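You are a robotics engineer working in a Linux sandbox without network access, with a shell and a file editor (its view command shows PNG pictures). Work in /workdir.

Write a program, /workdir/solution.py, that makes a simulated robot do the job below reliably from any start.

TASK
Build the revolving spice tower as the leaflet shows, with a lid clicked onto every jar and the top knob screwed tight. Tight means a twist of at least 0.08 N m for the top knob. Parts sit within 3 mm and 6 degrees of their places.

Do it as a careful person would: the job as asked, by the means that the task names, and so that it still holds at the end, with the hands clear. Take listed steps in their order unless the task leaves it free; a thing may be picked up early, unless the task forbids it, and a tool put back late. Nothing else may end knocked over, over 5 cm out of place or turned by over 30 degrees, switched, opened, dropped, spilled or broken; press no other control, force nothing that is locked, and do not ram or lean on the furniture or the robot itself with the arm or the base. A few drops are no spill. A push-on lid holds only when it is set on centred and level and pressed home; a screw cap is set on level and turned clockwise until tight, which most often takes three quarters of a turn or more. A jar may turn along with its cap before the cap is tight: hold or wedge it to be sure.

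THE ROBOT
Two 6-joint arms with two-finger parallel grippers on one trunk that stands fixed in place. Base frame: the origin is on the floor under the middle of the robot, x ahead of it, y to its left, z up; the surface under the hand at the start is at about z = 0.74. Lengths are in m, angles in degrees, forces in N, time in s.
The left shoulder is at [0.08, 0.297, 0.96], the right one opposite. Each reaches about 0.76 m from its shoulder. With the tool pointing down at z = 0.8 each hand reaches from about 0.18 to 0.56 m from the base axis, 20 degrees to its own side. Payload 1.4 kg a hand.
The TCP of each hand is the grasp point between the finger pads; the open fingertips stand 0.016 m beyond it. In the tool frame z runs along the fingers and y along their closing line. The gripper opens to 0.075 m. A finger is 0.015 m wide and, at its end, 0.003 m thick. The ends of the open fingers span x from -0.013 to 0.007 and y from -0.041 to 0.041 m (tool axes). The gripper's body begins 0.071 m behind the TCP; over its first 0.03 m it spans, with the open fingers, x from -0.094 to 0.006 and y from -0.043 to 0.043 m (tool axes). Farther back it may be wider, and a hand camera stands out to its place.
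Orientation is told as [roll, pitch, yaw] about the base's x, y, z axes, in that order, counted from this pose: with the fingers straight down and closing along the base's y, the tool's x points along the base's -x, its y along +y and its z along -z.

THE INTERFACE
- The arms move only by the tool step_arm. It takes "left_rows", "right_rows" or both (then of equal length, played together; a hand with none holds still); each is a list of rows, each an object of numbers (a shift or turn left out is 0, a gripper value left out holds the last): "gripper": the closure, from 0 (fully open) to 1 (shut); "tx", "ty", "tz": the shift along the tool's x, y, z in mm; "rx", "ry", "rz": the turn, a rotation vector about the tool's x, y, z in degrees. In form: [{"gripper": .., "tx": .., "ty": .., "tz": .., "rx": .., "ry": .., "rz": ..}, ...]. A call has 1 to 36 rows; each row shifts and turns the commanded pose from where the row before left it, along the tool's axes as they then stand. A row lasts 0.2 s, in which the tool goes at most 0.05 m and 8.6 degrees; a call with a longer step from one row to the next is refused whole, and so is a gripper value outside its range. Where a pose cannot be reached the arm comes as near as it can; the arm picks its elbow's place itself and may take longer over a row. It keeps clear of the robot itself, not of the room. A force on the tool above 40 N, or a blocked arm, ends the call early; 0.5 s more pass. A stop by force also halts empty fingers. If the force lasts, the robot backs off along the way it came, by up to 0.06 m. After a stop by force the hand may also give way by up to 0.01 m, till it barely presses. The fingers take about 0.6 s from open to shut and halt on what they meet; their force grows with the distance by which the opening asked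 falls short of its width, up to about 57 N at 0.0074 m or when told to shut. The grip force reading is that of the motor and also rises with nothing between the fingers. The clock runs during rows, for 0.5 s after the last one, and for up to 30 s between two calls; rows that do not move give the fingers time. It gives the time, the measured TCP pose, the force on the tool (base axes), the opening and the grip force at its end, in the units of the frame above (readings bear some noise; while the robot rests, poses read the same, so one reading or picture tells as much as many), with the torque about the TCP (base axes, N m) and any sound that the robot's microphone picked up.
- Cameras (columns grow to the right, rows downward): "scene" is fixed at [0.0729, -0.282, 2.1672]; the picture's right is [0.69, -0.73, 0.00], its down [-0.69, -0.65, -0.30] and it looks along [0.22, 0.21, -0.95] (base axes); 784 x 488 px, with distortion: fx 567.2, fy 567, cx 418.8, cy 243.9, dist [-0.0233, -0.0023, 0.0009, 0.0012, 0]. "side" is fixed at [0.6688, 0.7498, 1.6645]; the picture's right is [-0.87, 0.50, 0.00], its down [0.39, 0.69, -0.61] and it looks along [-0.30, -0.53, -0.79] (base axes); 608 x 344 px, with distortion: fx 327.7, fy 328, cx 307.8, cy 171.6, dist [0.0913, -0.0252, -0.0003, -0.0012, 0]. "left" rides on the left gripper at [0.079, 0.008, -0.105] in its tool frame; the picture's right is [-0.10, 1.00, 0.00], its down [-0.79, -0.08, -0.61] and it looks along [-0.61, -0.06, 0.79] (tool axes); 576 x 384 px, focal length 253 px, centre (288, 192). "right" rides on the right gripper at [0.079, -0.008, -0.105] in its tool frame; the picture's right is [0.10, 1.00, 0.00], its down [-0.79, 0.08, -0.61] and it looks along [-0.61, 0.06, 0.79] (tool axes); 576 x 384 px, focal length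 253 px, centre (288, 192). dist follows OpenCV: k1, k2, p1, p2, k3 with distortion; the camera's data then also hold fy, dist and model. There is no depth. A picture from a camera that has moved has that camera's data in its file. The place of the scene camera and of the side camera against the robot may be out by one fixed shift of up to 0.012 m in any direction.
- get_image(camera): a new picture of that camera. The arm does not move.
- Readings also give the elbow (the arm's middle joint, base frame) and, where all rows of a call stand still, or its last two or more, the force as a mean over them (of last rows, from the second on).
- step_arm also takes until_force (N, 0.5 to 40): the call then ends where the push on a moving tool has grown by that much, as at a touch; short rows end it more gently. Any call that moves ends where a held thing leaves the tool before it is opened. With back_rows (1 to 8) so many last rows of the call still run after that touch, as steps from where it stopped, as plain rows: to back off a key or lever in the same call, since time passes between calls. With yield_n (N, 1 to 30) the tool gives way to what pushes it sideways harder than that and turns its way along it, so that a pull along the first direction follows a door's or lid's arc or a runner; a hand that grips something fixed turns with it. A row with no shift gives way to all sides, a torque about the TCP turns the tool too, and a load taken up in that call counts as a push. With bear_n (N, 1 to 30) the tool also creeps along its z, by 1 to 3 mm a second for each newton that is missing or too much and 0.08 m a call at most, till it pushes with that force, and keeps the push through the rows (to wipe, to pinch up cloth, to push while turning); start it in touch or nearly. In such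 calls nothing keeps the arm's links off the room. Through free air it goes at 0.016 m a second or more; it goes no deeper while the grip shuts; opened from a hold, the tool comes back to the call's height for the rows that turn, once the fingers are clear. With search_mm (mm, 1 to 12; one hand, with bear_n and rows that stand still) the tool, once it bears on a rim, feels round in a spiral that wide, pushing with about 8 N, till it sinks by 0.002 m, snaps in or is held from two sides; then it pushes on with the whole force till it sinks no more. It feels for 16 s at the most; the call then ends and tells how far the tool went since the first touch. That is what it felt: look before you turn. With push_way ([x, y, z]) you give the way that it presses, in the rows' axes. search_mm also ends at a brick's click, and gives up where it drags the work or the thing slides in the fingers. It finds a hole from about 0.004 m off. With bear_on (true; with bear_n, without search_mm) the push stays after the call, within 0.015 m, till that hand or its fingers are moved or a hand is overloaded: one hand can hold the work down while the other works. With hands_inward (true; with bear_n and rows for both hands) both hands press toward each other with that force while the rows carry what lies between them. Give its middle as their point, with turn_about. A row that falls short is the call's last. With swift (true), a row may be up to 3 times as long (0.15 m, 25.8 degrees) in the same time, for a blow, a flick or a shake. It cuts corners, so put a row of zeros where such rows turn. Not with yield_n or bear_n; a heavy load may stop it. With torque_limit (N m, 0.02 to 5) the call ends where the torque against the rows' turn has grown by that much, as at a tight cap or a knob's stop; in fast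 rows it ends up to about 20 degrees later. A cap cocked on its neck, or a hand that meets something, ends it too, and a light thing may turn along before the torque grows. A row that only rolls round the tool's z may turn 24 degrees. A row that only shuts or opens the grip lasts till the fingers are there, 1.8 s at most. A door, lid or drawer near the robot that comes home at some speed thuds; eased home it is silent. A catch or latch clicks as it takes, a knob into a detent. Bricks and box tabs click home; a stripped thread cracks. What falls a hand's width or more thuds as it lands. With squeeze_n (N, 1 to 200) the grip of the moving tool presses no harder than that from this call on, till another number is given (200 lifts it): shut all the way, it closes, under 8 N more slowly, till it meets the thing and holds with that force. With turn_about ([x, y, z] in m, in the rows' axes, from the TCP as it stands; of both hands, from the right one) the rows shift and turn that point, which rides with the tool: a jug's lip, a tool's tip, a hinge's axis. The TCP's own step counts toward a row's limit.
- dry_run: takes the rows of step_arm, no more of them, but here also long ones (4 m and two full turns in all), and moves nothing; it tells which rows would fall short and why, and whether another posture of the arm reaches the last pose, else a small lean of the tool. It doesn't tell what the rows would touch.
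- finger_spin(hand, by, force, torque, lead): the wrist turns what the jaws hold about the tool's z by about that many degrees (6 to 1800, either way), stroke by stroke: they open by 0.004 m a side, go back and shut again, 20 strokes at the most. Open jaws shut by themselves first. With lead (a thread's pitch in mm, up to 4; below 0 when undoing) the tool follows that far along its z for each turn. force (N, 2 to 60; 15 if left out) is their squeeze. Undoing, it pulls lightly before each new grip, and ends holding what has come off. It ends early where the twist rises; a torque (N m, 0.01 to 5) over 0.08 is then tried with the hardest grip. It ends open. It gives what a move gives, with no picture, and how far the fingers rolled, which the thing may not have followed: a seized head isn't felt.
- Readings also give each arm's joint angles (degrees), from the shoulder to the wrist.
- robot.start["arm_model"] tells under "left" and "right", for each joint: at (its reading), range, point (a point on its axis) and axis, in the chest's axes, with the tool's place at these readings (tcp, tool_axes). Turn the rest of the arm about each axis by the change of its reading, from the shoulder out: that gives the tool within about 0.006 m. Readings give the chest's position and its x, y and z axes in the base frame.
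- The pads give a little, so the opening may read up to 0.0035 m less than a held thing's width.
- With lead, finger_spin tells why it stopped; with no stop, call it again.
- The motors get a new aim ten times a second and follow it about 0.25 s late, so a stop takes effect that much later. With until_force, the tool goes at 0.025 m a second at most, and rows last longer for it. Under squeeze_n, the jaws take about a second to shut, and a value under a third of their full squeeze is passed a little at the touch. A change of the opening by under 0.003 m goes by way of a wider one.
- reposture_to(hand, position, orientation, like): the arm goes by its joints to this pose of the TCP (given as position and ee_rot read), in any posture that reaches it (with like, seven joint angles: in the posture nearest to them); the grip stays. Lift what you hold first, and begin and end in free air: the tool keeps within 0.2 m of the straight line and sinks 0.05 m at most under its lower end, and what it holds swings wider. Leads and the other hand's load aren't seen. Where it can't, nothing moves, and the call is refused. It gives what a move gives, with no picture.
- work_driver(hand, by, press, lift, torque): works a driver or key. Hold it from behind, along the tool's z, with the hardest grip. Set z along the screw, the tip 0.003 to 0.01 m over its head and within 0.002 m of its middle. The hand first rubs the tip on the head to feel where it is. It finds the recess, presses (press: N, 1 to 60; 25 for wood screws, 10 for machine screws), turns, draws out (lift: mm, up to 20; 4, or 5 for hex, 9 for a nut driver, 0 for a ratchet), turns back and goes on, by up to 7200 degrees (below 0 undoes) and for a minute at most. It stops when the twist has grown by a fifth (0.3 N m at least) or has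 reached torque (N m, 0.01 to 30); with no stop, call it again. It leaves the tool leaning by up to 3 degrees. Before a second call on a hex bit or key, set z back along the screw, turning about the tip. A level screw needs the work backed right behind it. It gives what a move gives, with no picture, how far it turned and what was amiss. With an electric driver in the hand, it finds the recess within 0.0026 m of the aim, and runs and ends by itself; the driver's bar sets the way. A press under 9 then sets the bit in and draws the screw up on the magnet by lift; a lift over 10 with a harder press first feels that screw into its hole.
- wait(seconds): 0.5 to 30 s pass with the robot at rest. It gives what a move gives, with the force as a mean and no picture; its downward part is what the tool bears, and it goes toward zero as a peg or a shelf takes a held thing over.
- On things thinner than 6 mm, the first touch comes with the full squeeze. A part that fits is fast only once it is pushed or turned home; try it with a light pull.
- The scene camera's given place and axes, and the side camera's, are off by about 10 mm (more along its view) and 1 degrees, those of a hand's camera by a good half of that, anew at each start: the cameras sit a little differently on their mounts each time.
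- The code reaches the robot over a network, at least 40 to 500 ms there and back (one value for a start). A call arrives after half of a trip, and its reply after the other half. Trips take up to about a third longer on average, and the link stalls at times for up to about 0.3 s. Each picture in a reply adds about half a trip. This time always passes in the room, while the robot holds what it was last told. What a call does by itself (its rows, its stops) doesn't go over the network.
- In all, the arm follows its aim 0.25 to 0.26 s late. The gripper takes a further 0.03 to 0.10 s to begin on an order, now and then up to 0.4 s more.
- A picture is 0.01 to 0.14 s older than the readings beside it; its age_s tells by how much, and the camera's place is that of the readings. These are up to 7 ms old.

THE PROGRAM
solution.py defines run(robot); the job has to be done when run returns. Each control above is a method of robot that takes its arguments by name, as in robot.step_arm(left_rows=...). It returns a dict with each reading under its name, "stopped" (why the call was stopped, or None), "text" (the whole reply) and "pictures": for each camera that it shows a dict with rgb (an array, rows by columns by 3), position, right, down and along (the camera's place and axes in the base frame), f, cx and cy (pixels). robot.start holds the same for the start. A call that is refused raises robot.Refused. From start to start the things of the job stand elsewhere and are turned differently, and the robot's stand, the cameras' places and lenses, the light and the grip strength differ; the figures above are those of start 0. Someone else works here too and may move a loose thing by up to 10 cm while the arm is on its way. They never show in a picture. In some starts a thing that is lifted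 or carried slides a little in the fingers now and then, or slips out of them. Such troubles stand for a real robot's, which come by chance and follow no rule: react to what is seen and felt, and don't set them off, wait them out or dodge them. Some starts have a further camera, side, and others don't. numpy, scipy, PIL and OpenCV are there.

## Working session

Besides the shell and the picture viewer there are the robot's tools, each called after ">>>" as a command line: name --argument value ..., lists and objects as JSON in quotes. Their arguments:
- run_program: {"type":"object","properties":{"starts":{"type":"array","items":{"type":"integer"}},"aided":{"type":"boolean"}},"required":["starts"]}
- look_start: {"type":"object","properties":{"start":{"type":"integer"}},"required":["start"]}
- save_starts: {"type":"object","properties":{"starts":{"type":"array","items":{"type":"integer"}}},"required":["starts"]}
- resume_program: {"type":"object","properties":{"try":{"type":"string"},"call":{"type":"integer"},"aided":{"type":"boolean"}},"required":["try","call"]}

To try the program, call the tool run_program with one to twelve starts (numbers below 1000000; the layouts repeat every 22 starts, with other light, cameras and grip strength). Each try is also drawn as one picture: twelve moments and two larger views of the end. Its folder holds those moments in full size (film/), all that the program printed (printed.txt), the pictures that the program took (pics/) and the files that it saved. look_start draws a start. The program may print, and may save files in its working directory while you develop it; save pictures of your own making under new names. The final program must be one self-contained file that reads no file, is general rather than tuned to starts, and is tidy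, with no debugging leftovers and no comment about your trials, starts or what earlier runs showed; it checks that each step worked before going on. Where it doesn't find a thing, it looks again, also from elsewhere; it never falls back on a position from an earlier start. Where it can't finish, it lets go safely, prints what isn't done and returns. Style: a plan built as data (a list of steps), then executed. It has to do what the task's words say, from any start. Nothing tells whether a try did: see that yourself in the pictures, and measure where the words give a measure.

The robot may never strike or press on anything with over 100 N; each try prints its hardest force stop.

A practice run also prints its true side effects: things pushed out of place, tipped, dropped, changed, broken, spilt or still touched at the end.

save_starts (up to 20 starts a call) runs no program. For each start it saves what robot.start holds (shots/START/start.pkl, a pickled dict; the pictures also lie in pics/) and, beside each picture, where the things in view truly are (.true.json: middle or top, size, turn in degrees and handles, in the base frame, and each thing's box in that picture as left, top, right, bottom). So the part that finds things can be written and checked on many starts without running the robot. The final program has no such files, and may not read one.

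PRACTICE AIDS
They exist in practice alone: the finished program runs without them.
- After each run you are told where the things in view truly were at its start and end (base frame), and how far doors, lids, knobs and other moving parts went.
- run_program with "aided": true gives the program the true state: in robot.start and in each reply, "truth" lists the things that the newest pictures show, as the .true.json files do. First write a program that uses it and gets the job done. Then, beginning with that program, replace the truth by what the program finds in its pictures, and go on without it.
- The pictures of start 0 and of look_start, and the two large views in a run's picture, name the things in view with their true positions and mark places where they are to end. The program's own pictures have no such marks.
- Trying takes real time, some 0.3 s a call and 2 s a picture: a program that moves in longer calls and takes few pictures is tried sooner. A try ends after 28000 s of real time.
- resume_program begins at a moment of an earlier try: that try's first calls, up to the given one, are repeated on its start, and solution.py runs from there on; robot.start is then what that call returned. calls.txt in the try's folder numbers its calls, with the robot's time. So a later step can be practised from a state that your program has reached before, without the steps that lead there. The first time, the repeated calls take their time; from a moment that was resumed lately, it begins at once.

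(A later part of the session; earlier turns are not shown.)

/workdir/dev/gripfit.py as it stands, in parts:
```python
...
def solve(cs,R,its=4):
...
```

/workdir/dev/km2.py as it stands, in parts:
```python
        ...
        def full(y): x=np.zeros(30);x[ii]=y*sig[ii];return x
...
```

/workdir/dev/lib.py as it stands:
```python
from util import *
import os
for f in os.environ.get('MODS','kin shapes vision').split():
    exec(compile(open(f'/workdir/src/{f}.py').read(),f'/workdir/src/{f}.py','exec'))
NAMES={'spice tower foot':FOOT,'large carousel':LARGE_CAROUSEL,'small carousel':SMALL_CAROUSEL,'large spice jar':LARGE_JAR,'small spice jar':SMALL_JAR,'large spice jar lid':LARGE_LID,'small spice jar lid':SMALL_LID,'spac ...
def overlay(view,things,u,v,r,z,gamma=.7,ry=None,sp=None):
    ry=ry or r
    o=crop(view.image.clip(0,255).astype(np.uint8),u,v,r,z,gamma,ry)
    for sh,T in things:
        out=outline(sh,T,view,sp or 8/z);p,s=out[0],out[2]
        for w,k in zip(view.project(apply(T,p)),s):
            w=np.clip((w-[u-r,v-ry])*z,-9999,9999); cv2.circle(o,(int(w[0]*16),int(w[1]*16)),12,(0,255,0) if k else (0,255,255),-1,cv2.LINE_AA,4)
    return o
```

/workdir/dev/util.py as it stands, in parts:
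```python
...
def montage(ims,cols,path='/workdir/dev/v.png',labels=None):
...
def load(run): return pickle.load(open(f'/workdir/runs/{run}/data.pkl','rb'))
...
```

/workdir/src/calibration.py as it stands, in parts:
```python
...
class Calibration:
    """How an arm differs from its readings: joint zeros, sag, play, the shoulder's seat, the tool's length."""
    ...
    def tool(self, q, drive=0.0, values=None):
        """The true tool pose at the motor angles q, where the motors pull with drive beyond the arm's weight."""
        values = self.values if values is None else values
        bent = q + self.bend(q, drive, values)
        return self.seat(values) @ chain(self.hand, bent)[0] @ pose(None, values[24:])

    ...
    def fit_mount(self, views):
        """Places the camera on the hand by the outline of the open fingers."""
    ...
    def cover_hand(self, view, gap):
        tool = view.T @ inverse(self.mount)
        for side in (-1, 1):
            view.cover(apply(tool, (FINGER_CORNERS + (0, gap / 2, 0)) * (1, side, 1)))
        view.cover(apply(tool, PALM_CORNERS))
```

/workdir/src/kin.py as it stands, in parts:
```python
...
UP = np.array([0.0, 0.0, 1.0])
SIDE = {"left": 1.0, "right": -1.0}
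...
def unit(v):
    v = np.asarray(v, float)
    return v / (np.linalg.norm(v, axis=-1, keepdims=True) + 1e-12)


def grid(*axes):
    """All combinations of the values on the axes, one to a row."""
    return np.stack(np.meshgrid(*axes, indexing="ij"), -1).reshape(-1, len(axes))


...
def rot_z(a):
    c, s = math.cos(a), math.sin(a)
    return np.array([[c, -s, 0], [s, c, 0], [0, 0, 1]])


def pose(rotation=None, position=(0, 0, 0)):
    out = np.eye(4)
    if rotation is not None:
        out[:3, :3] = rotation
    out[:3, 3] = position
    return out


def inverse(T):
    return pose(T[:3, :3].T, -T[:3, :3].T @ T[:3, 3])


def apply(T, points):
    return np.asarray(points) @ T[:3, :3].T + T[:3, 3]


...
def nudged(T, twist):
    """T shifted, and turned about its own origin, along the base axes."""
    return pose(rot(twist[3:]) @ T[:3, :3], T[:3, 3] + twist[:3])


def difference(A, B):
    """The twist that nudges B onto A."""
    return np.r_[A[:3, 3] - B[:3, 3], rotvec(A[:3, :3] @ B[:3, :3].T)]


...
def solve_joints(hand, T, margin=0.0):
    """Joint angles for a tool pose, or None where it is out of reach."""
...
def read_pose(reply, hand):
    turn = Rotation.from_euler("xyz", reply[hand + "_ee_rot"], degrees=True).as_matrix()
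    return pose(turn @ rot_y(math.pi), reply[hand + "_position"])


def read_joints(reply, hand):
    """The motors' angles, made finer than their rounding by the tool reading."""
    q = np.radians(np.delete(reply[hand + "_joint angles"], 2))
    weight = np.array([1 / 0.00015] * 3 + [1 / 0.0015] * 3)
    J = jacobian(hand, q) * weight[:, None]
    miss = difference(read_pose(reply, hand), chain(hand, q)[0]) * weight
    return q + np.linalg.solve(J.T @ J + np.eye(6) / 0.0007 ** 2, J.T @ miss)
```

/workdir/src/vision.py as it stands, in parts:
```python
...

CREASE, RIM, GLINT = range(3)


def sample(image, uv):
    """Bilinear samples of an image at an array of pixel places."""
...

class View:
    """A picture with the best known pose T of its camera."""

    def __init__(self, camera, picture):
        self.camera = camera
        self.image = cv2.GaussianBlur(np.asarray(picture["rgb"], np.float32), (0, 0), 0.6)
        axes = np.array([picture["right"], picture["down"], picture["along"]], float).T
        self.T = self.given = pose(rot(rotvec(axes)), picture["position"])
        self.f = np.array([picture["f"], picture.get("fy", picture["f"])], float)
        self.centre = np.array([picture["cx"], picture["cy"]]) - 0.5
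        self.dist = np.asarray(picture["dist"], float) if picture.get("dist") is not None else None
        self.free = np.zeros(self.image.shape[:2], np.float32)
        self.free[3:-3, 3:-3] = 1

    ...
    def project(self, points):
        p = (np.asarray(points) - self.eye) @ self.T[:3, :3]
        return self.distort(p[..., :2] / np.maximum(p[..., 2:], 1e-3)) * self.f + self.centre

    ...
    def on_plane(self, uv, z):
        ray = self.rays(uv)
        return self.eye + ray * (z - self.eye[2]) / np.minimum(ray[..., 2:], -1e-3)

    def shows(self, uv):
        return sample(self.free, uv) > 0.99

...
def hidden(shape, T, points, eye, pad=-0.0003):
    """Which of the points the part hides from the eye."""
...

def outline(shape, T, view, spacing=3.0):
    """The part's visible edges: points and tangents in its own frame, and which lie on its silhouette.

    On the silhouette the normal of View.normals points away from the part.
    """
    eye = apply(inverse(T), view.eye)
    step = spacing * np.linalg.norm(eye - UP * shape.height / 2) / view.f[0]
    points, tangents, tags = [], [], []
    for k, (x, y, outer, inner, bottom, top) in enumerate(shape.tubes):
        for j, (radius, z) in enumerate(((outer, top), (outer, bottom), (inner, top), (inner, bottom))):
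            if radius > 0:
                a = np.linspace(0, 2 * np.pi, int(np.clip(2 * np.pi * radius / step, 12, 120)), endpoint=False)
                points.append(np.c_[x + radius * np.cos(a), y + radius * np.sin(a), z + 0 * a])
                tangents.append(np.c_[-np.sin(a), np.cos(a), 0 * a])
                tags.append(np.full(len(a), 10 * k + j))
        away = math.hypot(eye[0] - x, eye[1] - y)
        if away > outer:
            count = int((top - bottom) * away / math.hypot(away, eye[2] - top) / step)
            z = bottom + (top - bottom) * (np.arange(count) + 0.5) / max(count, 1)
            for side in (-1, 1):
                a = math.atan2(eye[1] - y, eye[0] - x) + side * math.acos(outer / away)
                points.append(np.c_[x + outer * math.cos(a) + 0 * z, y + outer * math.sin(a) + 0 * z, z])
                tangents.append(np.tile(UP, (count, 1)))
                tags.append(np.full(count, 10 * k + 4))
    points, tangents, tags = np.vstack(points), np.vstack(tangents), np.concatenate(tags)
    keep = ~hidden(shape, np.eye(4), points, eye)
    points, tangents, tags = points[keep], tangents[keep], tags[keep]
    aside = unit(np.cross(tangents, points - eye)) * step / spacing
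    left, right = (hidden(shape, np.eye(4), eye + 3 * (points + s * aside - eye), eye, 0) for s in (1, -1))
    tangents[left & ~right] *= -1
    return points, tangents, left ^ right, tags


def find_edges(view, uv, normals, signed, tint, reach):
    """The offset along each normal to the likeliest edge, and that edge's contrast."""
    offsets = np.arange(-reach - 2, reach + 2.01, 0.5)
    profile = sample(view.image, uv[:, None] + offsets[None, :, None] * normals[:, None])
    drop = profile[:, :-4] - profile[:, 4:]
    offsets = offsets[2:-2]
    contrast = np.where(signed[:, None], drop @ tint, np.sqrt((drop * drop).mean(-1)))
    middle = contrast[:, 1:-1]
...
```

View /workdir/dev/v.png

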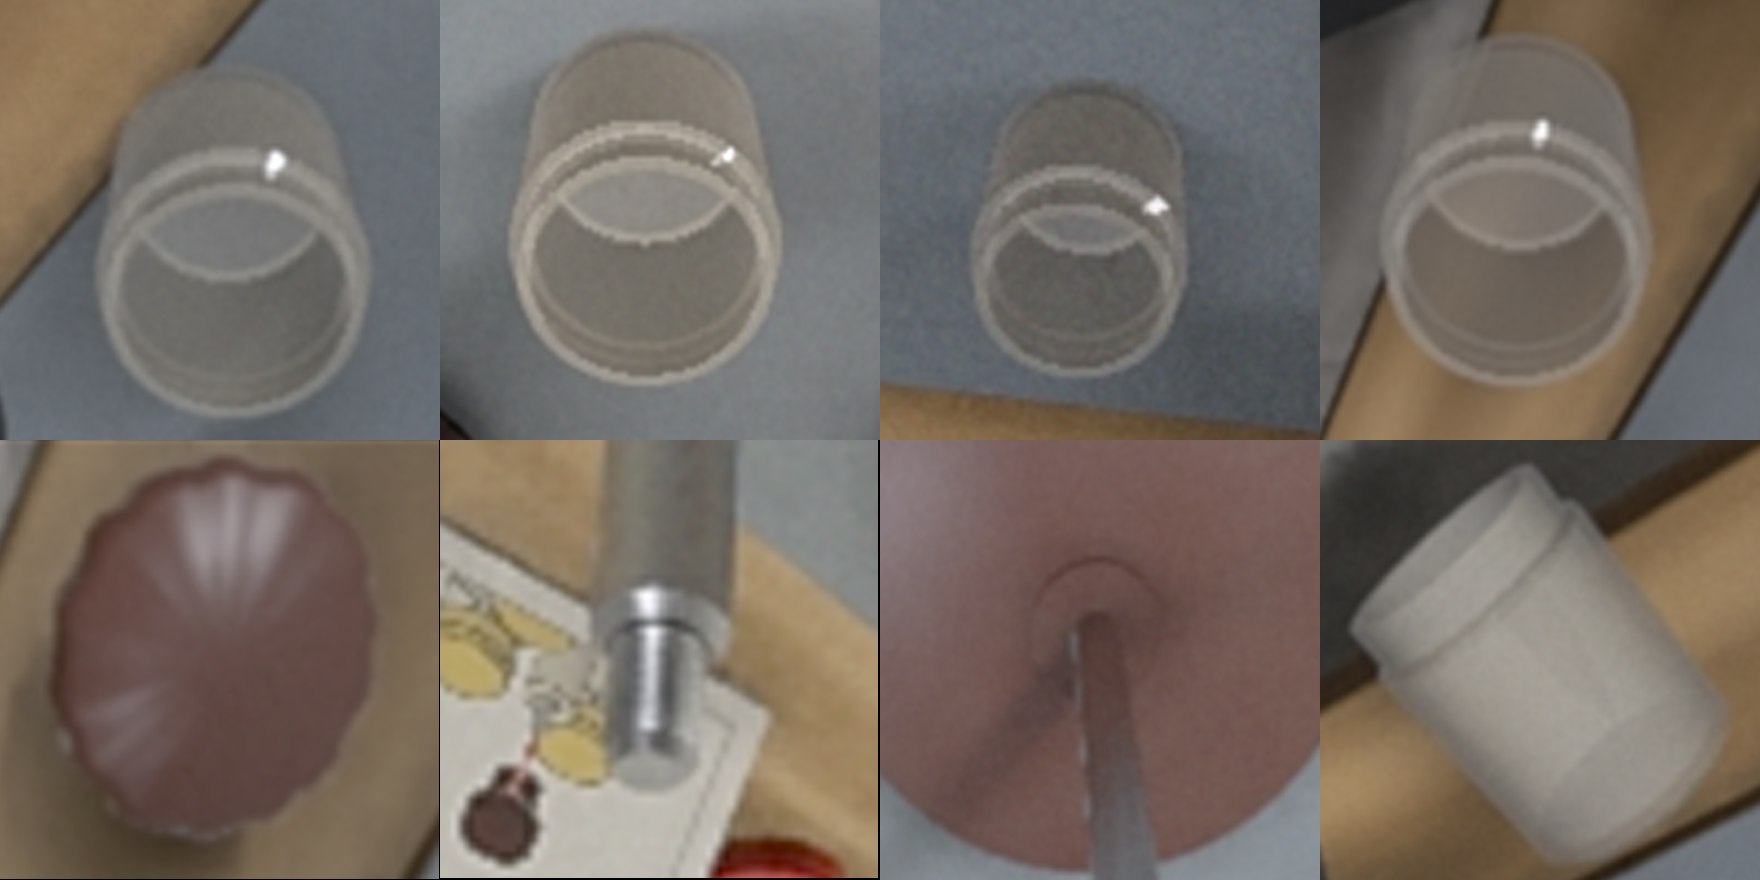

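```bash
cd /workdir && python3 - <<'E'
p='/workdir/src/vision.py';s=open(p).read()
s=s[:s.index('def outline(')]
s+='''def outline(shape, T, view, spacing=3.0):
    """The part's visible edges: points and tangents in its own frame, and the kind of each.

    On a RIM, the silhouette of a coloured part, the normal of View.normals points outward.
    """
    eye = apply(inverse(T), view.eye)
    step = spacing * np.linalg.norm(eye - UP * shape.height / 2) / view.f[0]
    points, tangents, tags = [], [], []

    def circle(x, y, radius, z, tag):
        a = np.linspace(0, 2 * np.pi, int(np.clip(2 * np.pi * radius / step, 12, 120)), endpoint=False)
        points.append(np.stack([x + radius * np.cos(a), y + radius * np.sin(a), z + 0 * a], 1))
        tangents.append(np.stack([-np.sin(a), np.cos(a), 0 * a], 1))
        tags.append(np.full(len(a), tag))

    glinting = len(shape.glints) > 0 and T[2, 2] > 0.8
    for k, (x, y, outer, inner, bottom, top) in enumerate(shape.tubes):
        for j, (radius, z) in enumerate(((outer, top), (outer, bottom), (inner, top), (inner, bottom))):
            if radius > 0 and not (glinting and z > 0.01):
                circle(x, y, radius, z, 10 * k + j)
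        away = math.hypot(eye[0] - x, eye[1] - y)
        if away > outer:
            count = int((top - bottom) * away / math.hypot(away, eye[2] - top) / step)
            z = bottom + (top - bottom) * (np.arange(count) + 0.5) / max(count, 1)
            for side in (-1, 1):
                a = math.atan2(eye[1] - y, eye[0] - x) + side * math.acos(outer / away)
                points.append(np.stack([x + outer * math.cos(a) + 0 * z, y + outer * math.sin(a) + 0 * z, z], 1))
                tangents.append(np.tile(UP, (count, 1)))
                tags.append(np.full(count, 10 * k + 4))
    for k, (radius, z) in enumerate(shape.glints if glinting else ()):
        circle(0, 0, radius, z, -1 - k)
    points, tangents, tags = np.vstack(points), np.vstack(tangents), np.concatenate(tags)
    keep = ~hidden(shape, np.eye(4), points + np.outer(tags < 0, UP * MM), eye)
    points, tangents, tags = points[keep], tangents[keep], tags[keep]
    aside = unit(np.cross(tangents, points - eye)) * step / spacing
    left, right = (hidden(shape, np.eye(4), eye + 3 * (points + s * aside - eye), eye, 0) for s in (1, -1))
    tangents[left & ~right] *= -1
    if len(shape.glints):
        keep, kinds = (left ^ right) | (tags < 0), np.where(tags < 0, GLINT, CREASE)
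    else:
        keep, kinds = tags >= 0, np.where((left ^ right) & (points[:, 2] < shape.painted), RIM, CREASE)
    outline.tags = tags[keep]
    return points[keep], tangents[keep], kinds[keep]


def edge_contrast(view, uv, normals, kinds, tint):
    """How plainly the picture shows each edge at these pixel places, in grey levels."""
    contrast = np.zeros(uv.shape[:-1], np.float32)
    glint = kinds == GLINT
    at, across = uv[..., ~glint, :], normals[~glint]
    drop = sample(view.image, at - across) - sample(view.image, at + across)
    either = drop @ EITHER_WAY
    contrast[..., ~glint] = np.where(kinds[~glint] == RIM, drop @ tint, np.hypot(either[..., 0], either[..., 1]))
    if glint.any():
        at, across = uv[..., glint, :], 2.2 * normals[glint]
        inner, middle, outer = (sample(view.image, at + k * across) @ tint for k in (-1, 0, 1))
        contrast[..., glint] = 1.5 * (middle - (inner + outer) / 2 - 0.3 * np.abs(inner - outer))
    return contrast


def find_edges(view, uv, normals, kinds, tint, reach):
    """The offset along each normal to the likeliest edge, and that edge's contrast."""
    offsets = np.arange(-reach, reach + 0.01, 0.5)
    contrast = edge_contrast(view, uv + offsets[:, None, None] * normals, normals, kinds, tint).T
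    middle = contrast[:, 1:-1]
    peaks = (middle >= contrast[:, :-2]) & (middle > contrast[:, 2:])
    liking = np.sqrt(np.maximum(middle, 0)) * peaks * np.exp(-(offsets[1:-1] / reach) ** 2)
    rows, best = np.arange(len(uv)), liking.argmax(1) + 1
    a, b, c = (contrast[rows, best + k] for k in (-1, 0, 1))
    offset = offsets[best] + 0.25 * np.clip((a - c) / np.minimum(a - 2 * b + c, -1e-6), -1, 1)
    return offset, np.where(liking.max(1) > 0, b, 0)
'''
s=s.replace('''CREASE, RIM, GLINT = range(3)
''','''CREASE, RIM, GLINT = range(3)
EITHER_WAY = np.array([[0.33, 1.0], [0.34, 0.0], [0.33, -1.0]], np.float32)
''')
open(p,'w').write(s)
E
cat > src/shapes.py <<'E'

# ---------------------------------------------------------------- the parts

TABLE_Z, MAT_Z = 0.74, 0.749
MM = 0.001
GREY = np.array([1, 1, 1], np.float32) / 3
TINTS = {"brown": (0.5, -0.8, -0.2), "cream": (0.3, 0.4, 0.3), "glass": (0.2, 0.3, 0.5),
         "red": (0.7, -0.7, 0), "yellow": (0.2, 0.6, -0.7), "mat": (-0.7, 0, 0.7)}


class Shape:
    """A kind of part as upright tubes (x, y, outer radius, inner radius, bottom, top), given in mm.

    tint is the mix of red, green and blue in which it stands out; it has its colour up to the height
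    painted. glints are the rings (radius, height) that shine on a clear part.
    """

    def __init__(self, name, colour, count, tubes, glints=(), painted=1000):
        self.name, self.colour, self.count = name, colour, count
        self.tint = np.array(TINTS[colour], np.float32)
        self.tubes, self.glints, self.painted = np.array(tubes) * MM, np.array(glints) * MM, painted * MM
        self.radius = self.tubes[:, 2].max()
        self.height = self.tubes[:, 5].max()
        self.base = self.tubes[0, 2]
        self.pockets = self.tubes[np.abs(self.tubes[:, :2]).sum(1) > 0]


def pockets(at, outer, inner, bottom, top):
    return [(at * x, at * y, outer, inner, bottom, top) for x, y in ((1, 0), (0, 1), (-1, 0), (0, -1))]


FOOT = Shape("foot", "brown", 1, [(0, 0, 70, 0, 5, 7.6), (0, 0, 5, 0, 12, 168), (0, 0, 3, 0, 168, 178)], painted=10)
LARGE_CAROUSEL = Shape("large carousel", "brown", 1,
                       [(0, 0, 73, 0, 0, 4), (0, 0, 11, 5.5, 4, 30)] + pockets(45, 25.5, 23, 4, 14))
SMALL_CAROUSEL = Shape("small carousel", "cream", 1,
                       [(0, 0, 65, 0, 0, 4), (0, 0, 11, 5.5, 4, 62)] + pockets(42, 21.5, 19, 4, 14))
LARGE_JAR = Shape("large jar", "glass", 4, [(0, 0, 22, 0, 0, 47), (0, 0, 20.5, 18.5, 47, 55)],
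                  glints=[(19.5, 55), (21, 47)])
SMALL_JAR = Shape("small jar", "glass", 4, [(0, 0, 18, 0, 0, 38), (0, 0, 16.5, 14.5, 38, 46)],
                  glints=[(15.5, 46), (17, 38)])
LARGE_LID = Shape("red lid", "red", 4, [(0, 0, 23, 0, 1.2, 12.7)])
SMALL_LID = Shape("yellow lid", "yellow", 4, [(0, 0, 19, 0, 1.2, 12.7)])
SPACER = Shape("spacer tube", "cream", 1, [(0, 0, 11, 6, 0, 55)])
KNOB = Shape("top knob", "brown", 1, [(0, 0, 9, 0, 0, 12), (0, 0, 15, 0, 12, 24)])
SHAPES = [FOOT, LARGE_CAROUSEL, SMALL_CAROUSEL, LARGE_LID, SMALL_LID, KNOB, SPACER, LARGE_JAR, SMALL_JAR]


class Part:
    """A part and its best known pose; the origin is the middle of its underside."""

    def __init__(self, shape, T):
        self.shape, self.T = shape, T

    @property
    def place(self):
        return self.T[:3, 3]

    @property
    def axis(self):
        return self.T[:3, 2]

    @property
    def middle(self):
        return self.place + self.axis * self.shape.height / 2

    def edges(self, view):
        return outline(self.shape, self.T, view) + (self.shape.tint,)

    def in_sight(self, view):
        ring = self.middle + self.shape.radius * np.array([(1, 0, 0), (-1, 0, 0), (0, 1, 0), (0, -1, 0)])
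        return view.shows(view.project(np.vstack([ring, self.place, self.middle]))).any()
E
cat > src/survey.py <<'E'

# ---------------------------------------------------------------- making all cameras agree

FIRM = 1e-5


class MatEdge:
    """One side of the mat: it runs along the x axis of T, and y points onto the mat."""

    def __init__(self, a, b):
        self.T = pose(rot_z(math.atan2(b[1] - a[1], b[0] - a[0])), [*(a + b) / 2, MAT_Z])
        self.half = np.linalg.norm(b - a) / 2

    def edges(self, view):
        along = np.tile([1.0, 0, 0], (40, 1))
        return along * np.linspace(-0.93, 0.93, 40)[:, None] * self.half, along, np.full(40, RIM), \
            -np.float32(TINTS["mat"])

    def in_sight(self, view):
        return apply(inverse(self.T), view.eye)[1] > 0


class Sighting:
    """Points of a thing, and the lines (pixel place and normal) on which a view shows them."""

    def __init__(self, view, thing, points, uv, normals, noise):
        self.view, self.thing, self.points, self.uv, self.normals, self.noise = view, thing, points, uv, normals, noise

    def misses(self):
        """The misses in pixels, and how they grow with a nudge of the camera and of the thing."""
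        points = apply(self.thing.T, self.points)
        slope = self.view.slopes(points, self.normals)
        return (((self.view.project(points) - self.uv) * self.normals).sum(1),
                -np.hstack([slope, np.cross(points - self.view.eye, slope)]),
                np.hstack([slope, np.cross(points - self.thing.T[:3, 3], slope)]))


def open_edges(view, thing, others):
    """The edges of a thing that nothing hides: points, pixel places, normals, kinds and tint."""
    points, tangents, kinds, tint = thing.edges(view)
    world = apply(thing.T, points)
    uv, normals = view.normals(world, tangents @ thing.T[:3, :3].T)
    keep = view.shows(uv)
    rays = unit(world - view.eye)
    for other in others:
        if other is not thing and keep.any():
            near = np.linalg.norm(np.cross(rays, other.middle - view.eye), axis=1) < other.shape.radius + other.shape.height / 2
            if near.any():
                keep[near] &= ~hidden(other.shape, other.T, world[near], view.eye, other_pad(thing, other))
    return points[keep], uv[keep], normals[keep], kinds[keep], tint


def other_pad(thing, other):
    return 0.001


def sight(view, thing, others, reach):
    """Finds a thing's edges within reach pixels of where they are expected; None if too few show."""
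    if not thing.in_sight(view):
        return None
    points, uv, normals, kinds, tint = open_edges(view, thing, others)
    if len(points) < 8:
        return None
    offset, contrast = find_edges(view, uv, normals, kinds, tint, reach)
    keep = contrast > 4
    if keep.sum() < 8:
        return None
    noise = np.hypot(0.4, 6 / contrast[keep]) * max(1.0, keep.sum() / 40) ** 0.25
    return Sighting(view, thing, points[keep], (uv + offset[:, None] * normals)[keep], normals[keep], noise)


def colour_mask(view, colour):
    red, green, blue = np.moveaxis(view.image + 4, -1, 0)
    if colour == "red":
        return (red > 2.0 * green) & (red > 90)
    return (green > 2.3 * blue) & (green > 0.62 * red) & (red > green) & (red > 90)


def lid_blobs(view):
    """The shape and pixel place of every whole blob with a lid's colour and size."""
    found = []
    for shape in (LARGE_LID, SMALL_LID):
        mask = cv2.morphologyEx(colour_mask(view, shape.colour).astype(np.uint8), cv2.MORPH_OPEN, np.ones((3, 3)))
        for contour in cv2.findContours(mask, cv2.RETR_EXTERNAL, cv2.CHAIN_APPROX_NONE)[0]:
            uv = contour[:, 0].astype(float)
            if len(uv) < 20 or not view.shows(uv).all() or (view.rays(uv)[:, 2] > -0.45).any():
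                continue
            flat = view.on_plane(uv, MAT_Z + 0.004)[:, :2].astype(np.float32)
            middle, sides, _ = cv2.minAreaRect(flat / MM)
            sides = np.array(sides) * MM / (2 * shape.radius)
            if sides.min() > 0.75 and sides.max() < 1.6 and cv2.contourArea(flat) > 1.9 * shape.radius ** 2:
                found.append((shape, view.project([middle[0] * MM, middle[1] * MM, MAT_Z + 0.004])))
    return found


def find_mat(view):
    """The four sides of the grey mat, from the overhead view."""
    step = 0.003
    xs, ys = np.arange(0.1, 0.85, step), np.arange(-0.75, 0.75, step)
    uv = view.project(grid(xs, ys, [MAT_Z]).reshape(len(xs), len(ys), 3))
    red, _, blue = np.moveaxis(sample(view.image, uv) + 4, -1, 0)
    warmth = cv2.GaussianBlur(np.log(red / blue), (0, 0), 1)
    best = (0, None)
    for limit in np.arange(-0.3, 0.5, 0.04):
        mask = cv2.morphologyEx(((warmth < limit) & view.shows(uv)).astype(np.uint8), cv2.MORPH_OPEN, np.ones((9, 9)))
        for contour in cv2.findContours(mask, cv2.RETR_EXTERNAL, cv2.CHAIN_APPROX_NONE)[0]:
            box = cv2.minAreaRect(contour)
            short, long = np.sort(box[1]) * step
            if 0.25 < short < 0.35 and 0.65 < long < 0.85:
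                corners = cv2.boxPoints(box)
                on_sides = np.mean([abs(cv2.pointPolygonTest(corners, (float(u), float(v)), True)) < 2
                                    for u, v in contour[::8, 0]])
                best = max(best, (on_sides * cv2.contourArea(contour), corners), key=lambda b: b[0])
    if best[1] is None:
        return None
    corners = best[1][:, ::-1] * step + (xs[0], ys[0])
    corners = corners[np.argsort(np.arctan2(*(corners - corners.mean(0)).T[::-1]))]
    return [MatEdge(a, b) for a, b in zip(corners, np.roll(corners, -1, 0))]


class Survey:
    """Adjusts the arms' calibrations, the cameras and the things seen until all pictures agree."""

    FIXED_CAMERA = np.array([0.012] * 3 + [0.018] * 3)
    HAND_CAMERA = np.array([0.0004] * 3 + [0.0015] * 3)

    def __init__(self, views, calibrations):
        self.views, self.calibrations = views, calibrations

    def expected(self, view):
        """Where the calibration puts a hand's camera, and how that moves with each of its values."""
        cal = self.calibrations[view.camera]
        T = cal.tool(view.q, view.drive) @ cal.mount
        moves = [difference(cal.tool(view.q, view.drive, cal.values + step) @ cal.mount, T)
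                 for step in 1e-5 * np.eye(len(cal.values))]
        return T, np.array(moves).T / 1e-5

    def match_lids(self, hand, lids):
        """Pairs the lid blobs in a hand's views with the lids, as one error of the arm best explains."""
        pairs, spread = [], self.calibrations[hand].SPREAD
        for view in (v for v in self.views if v.camera == hand):
            by_values = self.expected(view)[1] * spread
            for number, (shape, uv) in enumerate(lid_blobs(view)):
                for lid in (l for l in lids if l.shape is shape):
                    seen = Sighting(view, lid, np.tile(UP * shape.height / 2, (2, 1)), uv, np.eye(2), 1.5)
                    miss, by_camera, by_lid = seen.misses()
                    x, y = lid.place[:2] - (0.45, 0)
                    by_scene = by_lid[:, :2] @ [[0.03, 0, -0.02 * y, 0.02 * x], [0, 0.03, 0.02 * x, 0.02 * y]]
                    pairs.append((seen, (id(view), number), miss, np.hstack([by_camera @ by_values, by_scene])))
        if not pairs:
            return []
        misses, slopes = np.array([p[2] for p in pairs]), np.array([p[3] for p in pairs])
        same_blob = np.array([[a[1] == b[1] for a in pairs] for b in pairs])
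        best = (0, [])
        for first in range(len(pairs)):
            error, cover = np.zeros(slopes.shape[2]), np.eye(slopes.shape[2])
            left, chosen, merit = np.ones(len(pairs), bool), [], 0
            while left.any():
                miss = misses + slopes @ error
                doubt = np.linalg.inv(slopes @ cover @ slopes.transpose(0, 2, 1) + 4.0 ** 2 * np.eye(2))
                surprise = np.where(left, np.einsum("ni,nij,nj->n", miss, doubt, miss), np.inf)
                k = surprise.argmin() if chosen else first
                if surprise[k] > 12:
                    break
                gain = cover @ slopes[k].T @ doubt[k]
                error, cover = error - gain @ miss[k], cover - gain @ slopes[k] @ cover
                chosen.append(pairs[k][0])
                merit += 12 - surprise[k]
                left &= ~same_blob[k]
            best = max(best, (merit, chosen), key=lambda b: b[0])
        return best[1]

    def adjust(self, sightings, slack, tolerance, rounds=2):
        """Gauss-Newton over everything; slack tells how far each thing may be nudged in a round."""
        hands = [h for h in self.calibrations if any(v.camera == h for v in self.views)]
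        items = self.views + list(slack)
        index = {id(item): np.arange(6) + 6 * k for k, item in enumerate(items)}
        width = len(Calibration.USUAL)
        index.update({h: np.arange(width) + 6 * len(items) + width * k for k, h in enumerate(hands)})
        size = 6 * len(items) + width * len(hands)
        for _ in range(rounds):
            H, g = np.zeros((size, size)), np.zeros(size)

            def add(keys, J, miss, weight):
                at = np.concatenate([index[key] for key in keys])
                H[np.ix_(at, at)] += J.T * weight @ J
                g[at] += J.T * weight @ miss

            for seen in sightings:
                miss, by_camera, by_thing = seen.misses()
                add((id(seen.view), id(seen.thing)), np.hstack([by_camera, by_thing]), miss,
                    1 / (1 + (miss / tolerance) ** 2) / seen.noise ** 2)
            for view in self.views:
                if view.camera in hands:
                    T, by_values = self.expected(view)
                    add((id(view), view.camera), np.hstack([np.eye(6), -by_values]), difference(view.T, T),
                        self.HAND_CAMERA ** -2)
                else:
                    add((id(view),), np.eye(6), difference(view.T, view.given), self.FIXED_CAMERA ** -2)
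            for hand in hands:
                cal = self.calibrations[hand]
                add((hand,), np.eye(width), cal.values - cal.USUAL, cal.SPREAD ** -2)
            for thing, loose in slack.items():
                add((id(thing),), np.eye(6), np.zeros(6), np.asarray(loose) ** -2.0)
            step = -np.linalg.solve(H, g)
            for item in items:
                item.T = nudged(item.T, step[index[id(item)]])
            for hand in hands:
                self.calibrations[hand].values += step[index[hand]]

    def polish(self, slack, reaches):
        """Adjusts everything to the edges of these things."""
        parts = [thing for thing in slack if isinstance(thing, Part)]
        for reach in reaches:
            sightings = [seen for view in self.views for thing in slack
                         if (seen := sight(view, thing, parts, reach))]
            self.adjust(sightings, slack, reach / 4)
        return sightings

    def begin(self, overhead, mat):
        """A first calibration, on the lids and the sides of the mat."""
        lids, sightings = [], []
        for shape, uv in lid_blobs(overhead):
            lid = Part(shape, pose(None, overhead.on_plane(uv, MAT_Z + 0.003) - UP * shape.height / 2))
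            lid.T[2, 3] = np.interp(inside_mat(mat, lid.place), (-0.02, 0.005), (TABLE_Z, MAT_Z))
            lids.append(lid)
            sightings.append(Sighting(overhead, lid, np.tile(UP * shape.height / 2, (2, 1)), uv, np.eye(2), 0.7))
        for hand in self.calibrations:
            sightings += self.match_lids(hand, lids)
        lids = [lid for lid in lids if sum(seen.thing is lid for seen in sightings) > 1]
        sightings = [seen for seen in sightings if seen.thing in lids]
        sightings += [seen for edge in mat if (seen := sight(overhead, edge, lids, 4))]
        slack = {edge: (1, 1, FIRM, FIRM, FIRM, 1) for edge in mat}
        slack.update({lid: (1, 1, FIRM, FIRM, FIRM, FIRM) for lid in lids})
        for tolerance in (100, 10, 3):
            self.adjust(sightings, slack, tolerance)
        for lid in lids:
            if -0.03 < inside_mat(mat, lid.place) < 0.01:
                slack[lid] = (1, 1, 0.003, 0.1, 0.1, FIRM)
        return self.polish(slack, (10, 6, 4, 3))


def inside_mat(mat, points):
    """How far the points lie inside the mat's sides."""
    return np.min([(np.asarray(points)[..., :2] - edge.T[:2, 3]) @ edge.T[:2, 1] for edge in mat], 0)
E
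cd dev && cat > s1.py <<'E'
import os;os.environ.setdefault('MODS','kin shapes vision calibration survey')
from lib import *
import time
def prep(run,tags=('cal','parked')):
    d=load(run);cals={};views=[]
    for h in SIDE:
        cals[h]=Calibration(h,inverse(read_pose(d['start'],h))@View(h,d['start']['pictures'][h]).T)
    for x in d['shots']:
        if x['cam']=='side' or x['tag']=='grip' or (tags and x['tag'] not in tags):continue
        v=View(x['cam'],x['pic']);v.tag=x['tag']
        if v.camera in SIDE:
            v.q=read_joints(x['read'],v.camera);v.drive=STIFFNESS*(solve_joints(v.camera,x['cmd'][v.camera],-1)-v.q)
        views.append(v)
    for h,c in cals.items():
        V=[v for v in views if v.camera==h];c.fit_mount(V)
        m=np.median([v.drive for v in V],0)
        for v in V: v.drive[3:]-=m[3:];v.T=c.tool(v.q,v.drive)@c.mount;c.cover_hand(v,FULL_GAP)
    return d,views,cals
def quality(S): return np.median(np.abs(np.concatenate([s.misses()[0] for s in S])))
if __name__=='__main__':
  mounts=pickle.load(open('mounts.pkl','rb'))
  np.set_printoptions(precision=1)
  for run in sorted(x.split('/')[-2] for x in glob.glob('/workdir/runs/005_*/data.pkl')):
    t=time.time();d,views,cals=prep(run);s=int(run.split('start')[1])
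    mat=find_mat(views[0]);sv=Survey(views,cals);S=sv.begin(views[0],mat)
    print(run,[round(np.linalg.norm(difference(cals[h].mount,mounts[(s,h)])[:3])*1e3,1).item() for h in SIDE],len({id(x.thing) for x in S}),len(S),round(quality(S),2),*[np.degrees(c.values[:6]) for c in cals.values()],np.array([e.half*2e3 for e in mat[:2]]),round(time.time()-t,1))
E
python3 s1.py
```

```text
005_start22 [0.1, 0.2] 4 19 0.19 [ 0.4  0.4  0.6  1.1  1.8 -2. ] [-1.   0.   0.2  1.7  0.1  4.7] [304.7 758.6] 1.2
005_start23 [0.2, 0.1] 10 73 0.17 [ 0.2  1.5 -0.3  1.8  0.6 -1.4] [0.3 1.1 0.2 0.4 0.8 0.3] [299.2 764. ] 1.5
005_start24 [0.2, 0.2] 8 58 0.18 [-0.   1.  -0.5  0.9  0.2  0.3] [ 0.   0.5  0.3 -1.6  0.1 -4.8] [348.8 765. ] 1.3
005_start26 [0.0, 0.3] 11 76 0.17 [ 0.6  0.6  0.3 -1.3  1.6  2. ] [-0.5  1.3 -0.4  1.3 -1.   0.7] [303. 765.] 1.4
005_start27 [0.0, 0.3] 6 34 0.17 [-0.   0.6 -0.3 -3.5 -2.6 -1.6] [ 0.6  1.6  1.1  2.1  1.6 -1.1] [304.9 763.1] 1.1
005_start28 [0.3, 0.1] 7 42 0.17 [ 0.3  0.4  0.1 -1.6 -0.1  0.3] [ 0.   0.7 -0.3 -1.6 -0.5 -0.1] [300.8 763.5] 1.2
005_start29 [0.3, 0.1] 9 66 0.18 [ 0.3  1.4 -0.4 -2.2  0.7  5.2] [-0.1  1.3 -0.   0.9 -0.2  1.3] [299.7 763.2] 1.4
005_start30 [0.3, 0.1] 8 49 0.17 [0.7 0.8 0.6 0.7 2.2 1.5] [ 0.1  1.3  0.6 -1.5 -0.8 -2.8] [297. 765.] 1.3
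005_start32 [0.1, 0.3] 11 77 0.17 [ 0.4  0.9 -0.5 -1.   0.4 -0.3] [-0.1  0.9  0.1  1.5  1.2  0.7] [291. 738.] 1.4
005_start33 [0.0, 0.4] 5 33 0.24 [-0.1  0.9 -0.1 -2.5 -0.8  1.3] [-0.6  0.7  0.1  0.6  0.1  1.2] [303.8 769. ] 1.2
005_start34 [0.4, 0.1] 9 63 0.16 [-1.2  0.7  0.2  1.7 -3.7 -0.2] [-0.6  0.4  0.7 -2.1 -1.1 -3.5] [300.2 754.4] 1.3
005_start35 [0.2, 0.2] 10 77 0.16 [-0.4  0.6 -0.  -4.2  0.4  1.1] [ 0.1  0.5 -0.1 -5.9  0.4 -3.6] [294. 747.] 1.4
```

```bash
cd /workdir/dev && cat > t2.py <<'E'
from s1 import *
ims=[];lab=[]
xs,ys=np.arange(.85,.15,-.002),np.arange(.62,-.62,-.002)
np.set_printoptions(precision=2)
for run in sorted(x.split('/')[-2] for x in glob.glob('/workdir/runs/005_*/data.pkl')):
    d=load(run);v=View('scene',d['shots'][0]['pic'])
    im=sample(v.image,v.project(grid(xs,ys,[MAT_Z]).reshape(len(xs),len(ys),3)))
    for sh,uv in lid_blobs(v):
        p=v.on_plane(uv,MAT_Z);cv2.circle(im,(int((.62-p[1])/.002),int((.85-p[0])/.002)),3,(0,0,255),-1)
    ims.append(im);lab.append(run)
montage(ims,3,labels=lab)
E
python3 t2.py
```

```text
(no output)
```

View /workdir/dev/v.png

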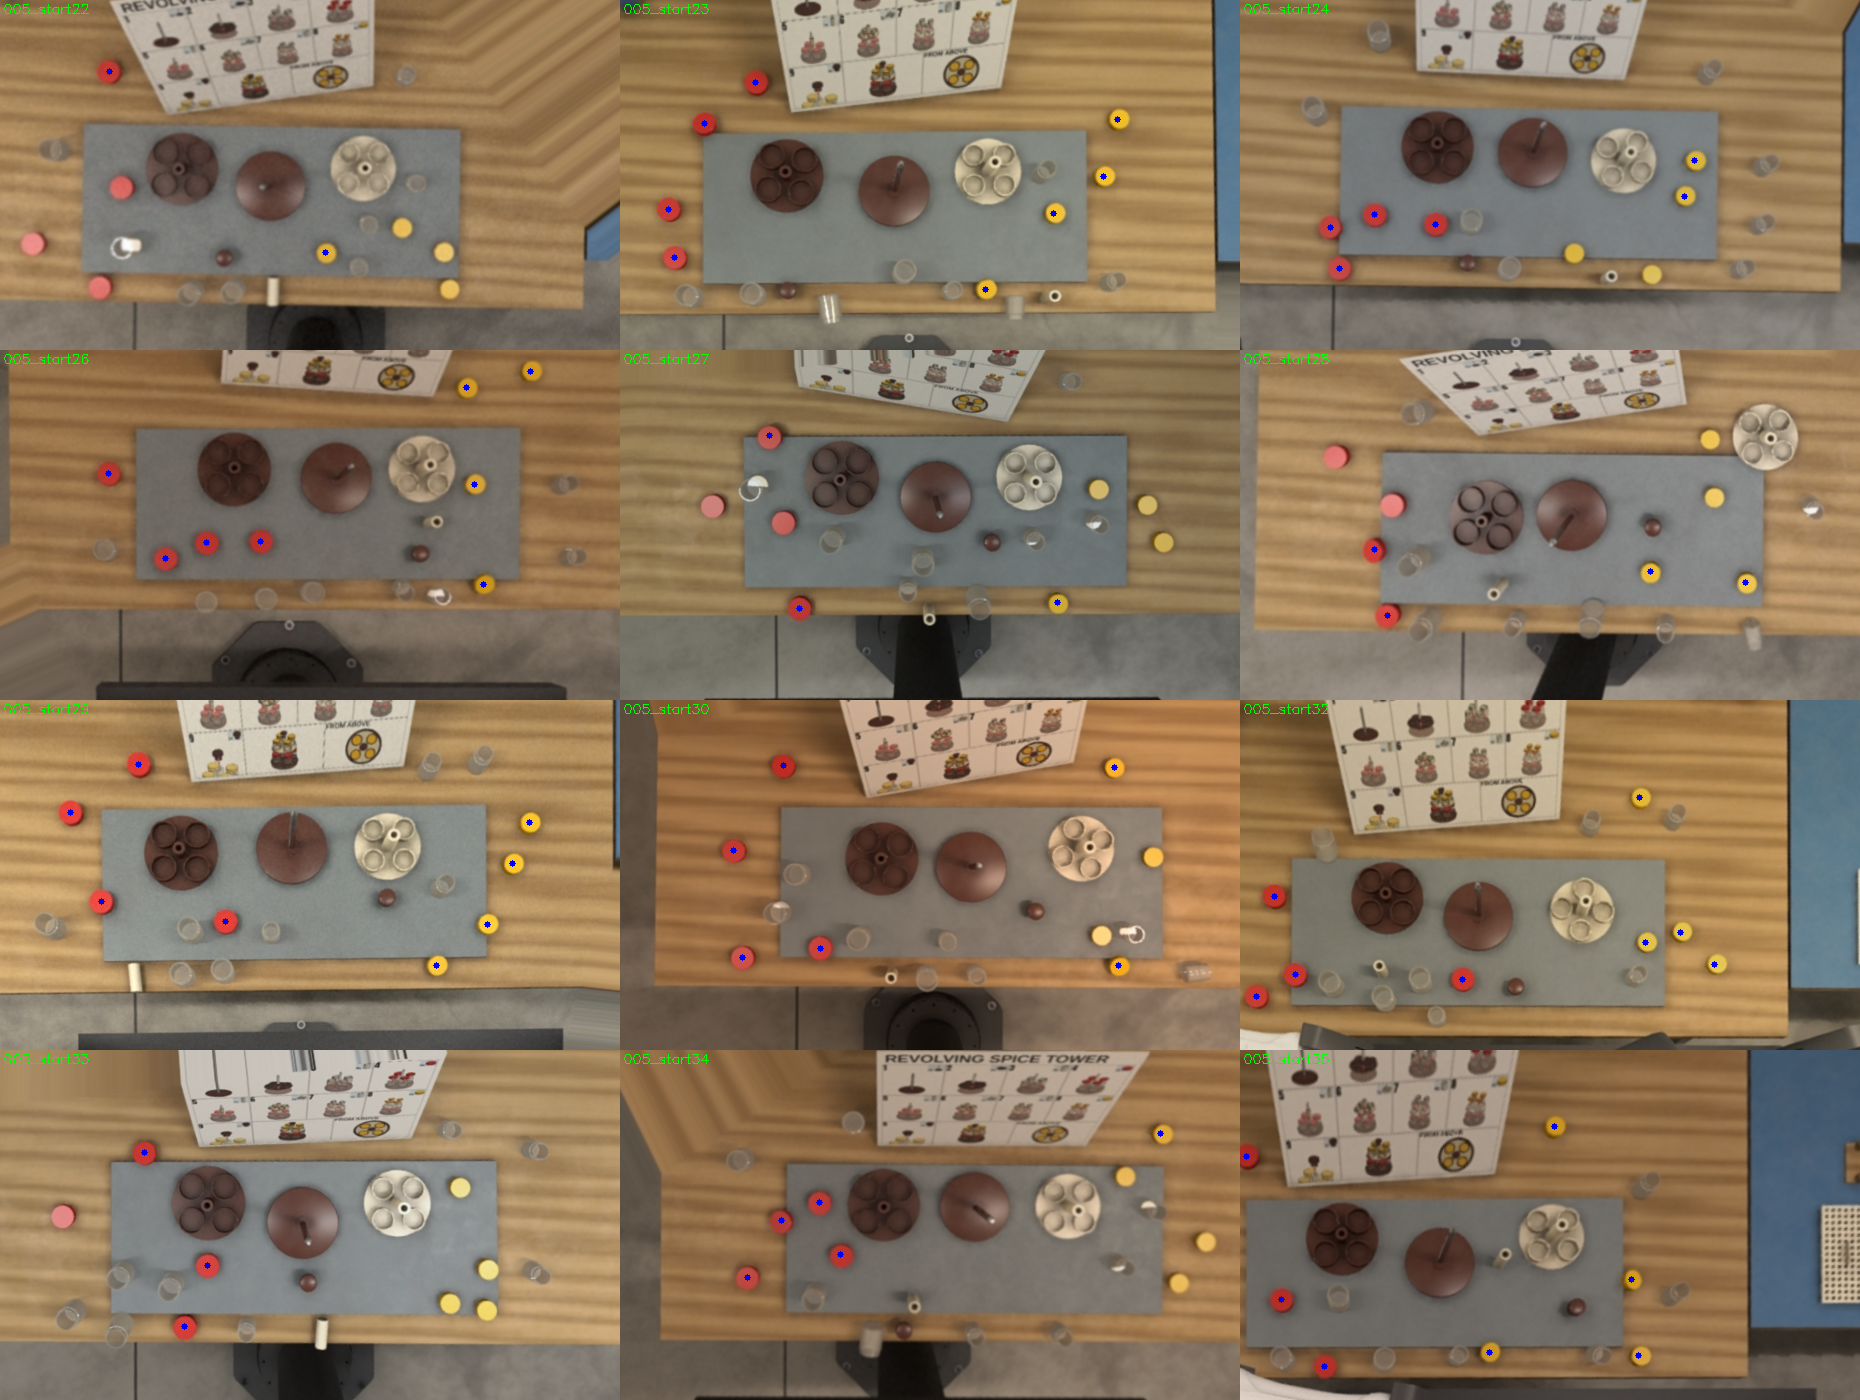

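```bash
cd /workdir && python3 - <<'E'
p='/workdir/src/survey.py';s=open(p).read()
a=s.index('def colour_mask');b=s.index('def lid_blobs')
s=s[:a]+s[b:]
s=s.replace("mask = cv2.morphologyEx(colour_mask(view, shape.colour).astype(np.uint8), cv2.MORPH_OPEN, np.ones((3, 3)))",
"mask = (colour_share(view.image, shape.colour) > 0.5).astype(np.uint8)\n        mask = cv2.morphologyEx(mask, cv2.MORPH_OPEN, np.ones((3, 3)))")
s=s.replace(''', other_pad(thing, other))''',''', MM)''')
s=s.replace('''def other_pad(thing, other):
    return 0.001


''','')
s=s.replace("best = max(best, (on_sides * cv2.contourArea(contour), corners), key=lambda b: b[0])",
"filled = cv2.contourArea(cv2.convexHull(contour)) / np.prod(box[1])\n                sharp = np.median(slope[contour[:, 0, 1], contour[:, 0, 0]])\n                best = max(best, (on_sides * sharp * filled ** 4, corners), key=lambda b: b[0])")
s=s.replace("    best = (0, None)\n    for limit","    slope = np.hypot(*np.gradient(warmth))\n    best = (0, None)\n    for limit")
open(p,'w').write(s)
p='/workdir/src/vision.py';s=open(p).read()
s=s.replace('''class View:''','''def ramp(value, low, high):
    return np.clip((value - low) / (high - low), 0, 1)


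def wood_gains(images):
    """The gains that give the table's wood its usual colour in a camera's images."""
    pixels = np.vstack([image[::4, ::4].reshape(-1, 3) for image in images])
    red, green, blue = pixels.T
    wood = (red > 1.5 * blue) & (green > 1.15 * blue) & (red > green) & (red > 60)
    return WOOD / np.median(pixels[wood], 0) if wood.sum() > 200 else np.ones(3, np.float32)


def warmth(image):
    return (image[..., 0] - image[..., 2]) / (image[..., 0] + image[..., 2] + 8)


def colour_share(image, colour):
    """From 0 to 1, how surely each pixel is red, brown or yellow; glare changes little in it."""
    red, green, blue = np.moveaxis(image, -1, 0)
    if colour == "yellow":
        return ramp(green - 1.3 * blue, 34, 52) * (red > green)
    redness = red - 1.8 * green + 0.8 * blue
    vivid = np.maximum(ramp(redness, 52, 78), ramp(redness / (green + 10), 0.9, 1.3))
    return vivid if colour == "red" else ramp(redness, 8, 16) * (1 - vivid)


class View:''')
s=s.replace("EITHER_WAY =","WOOD = np.array([170, 130, 82], np.float32)\nEITHER_WAY =")
s=s.replace('''    def __init__(self, camera, picture):
        self.camera = camera
        self.image = cv2.GaussianBlur(np.asarray(picture["rgb"], np.float32), (0, 0), 0.6)''','''    def __init__(self, camera, picture, gains=1):
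        self.camera = camera
        self.image = cv2.GaussianBlur(np.asarray(picture["rgb"], np.float32), (0, 0), 0.6) * gains''')
open(p,'w').write(s)
p='/workdir/src/survey.py';s=open(p).read()
s=s.replace('''    red, _, blue = np.moveaxis(sample(view.image, uv) + 4, -1, 0)
    warmth = cv2.GaussianBlur(np.log(red / blue), (0, 0), 1)
    slope = np.hypot(*np.gradient(warmth))''','''    warm = cv2.GaussianBlur(warmth(sample(view.image, uv)), (0, 0), 1)
    slope = np.hypot(*np.gradient(warm))''').replace("np.arange(-0.3, 0.5, 0.04)","np.arange(-0.05, 0.25, 0.02)").replace("(warmth < limit)","(warm < limit)")
open(p,'w').write(s)
p='/workdir/dev/s1.py';s=open(p).read()
s=s.replace("    for h,c in cals.items():\n        V=","    for cam in ('scene','left','right'):\n        V=[v for v in views if v.camera==cam];g=wood_gains([v.image for v in V])\n        for v in V:v.image*=g\n    for h,c in cals.items():\n        V=")
open(p,'w').write(s)
E
cd dev; python3 s1.py
```

```text
005_start22 [0.1, 0.2] 10 58 0.16 [ 0.5  0.9  0.5  1.   1.7 -2. ] [-0.3  0.9 -0.4  0.8 -0.7  5.8] [305. 759.] 1.5
005_start23 [0.2, 0.1] 10 74 0.16 [ 0.2  1.4 -0.1  1.7  0.6 -1.4] [0.3 1.1 0.2 0.4 0.8 0.3] [301.8 765.4] 1.4
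005_start24 [0.2, 0.2] 9 65 0.21 [-0.1  0.8 -0.3  0.8  0.2  0.4] [ 0.   0.8  0.1 -1.7  0.1 -4.8] [298.8 751.4] 1.4
005_start26 [0.0, 0.3] 10 73 0.16 [ 0.5  0.8  0.3 -1.4  1.5  2. ] [-0.5  1.5 -0.2  1.1 -0.9  0.7] [303. 762.] 1.4
005_start27 [0.0, 0.3] 10 69 0.21 [ 0.1  0.6 -0.6 -3.3 -2.4 -1.4] [-0.4  0.4 -0.7  5.1  0.9 -1.8] [304.9 763.1] 1.4
005_start28 [0.3, 0.1] 11 73 0.17 [ 0.2  0.4  0.4 -2.  -0.1  0.3] [-0.1  0.9  0.2 -2.2 -0.7 -0.3] [299.  759.9] 1.4
005_start29 [0.3, 0.1] 9 64 0.19 [ 0.3  1.4 -0.4 -2.3  0.7  5.2] [-0.1  1.4  0.   0.7 -0.2  1.3] [302.2 764.4] 1.4
005_start30 [0.3, 0.1] 10 66 0.18 [0.6 0.8 1.  0.3 2.1 1.5] [ 0.   1.6  0.6 -1.7 -0.8 -2.8] [303. 795.] 1.4
005_start32 [0.1, 0.3] 11 77 0.18 [ 0.4  0.9 -0.4 -1.1  0.4 -0.3] [-0.1  0.8  0.1  1.5  1.2  0.7] [290.7 741.7] 1.4
005_start33 [0.0, 0.4] 9 67 0.24 [-0.2  0.7 -0.3 -2.2 -0.9  1.2] [ 0.2  0.7  0.8 -0.3  0.3  1.4] [306. 771.] 1.4
005_start34 [0.3, 0.1] 12 85 0.17 [-1.3 -0.5  0.8  1.7 -3.8 -0.2] [-0.4  0.7  0.8 -2.6 -1.  -3.4] [300.8 756.7] 1.4
005_start35 [0.2, 0.2] 10 78 0.19 [-0.4  0.6  0.  -4.3  0.4  1.1] [ 0.1  0.4  0.5 -6.4  0.4 -3.6] [297.1 748.3] 1.4
```

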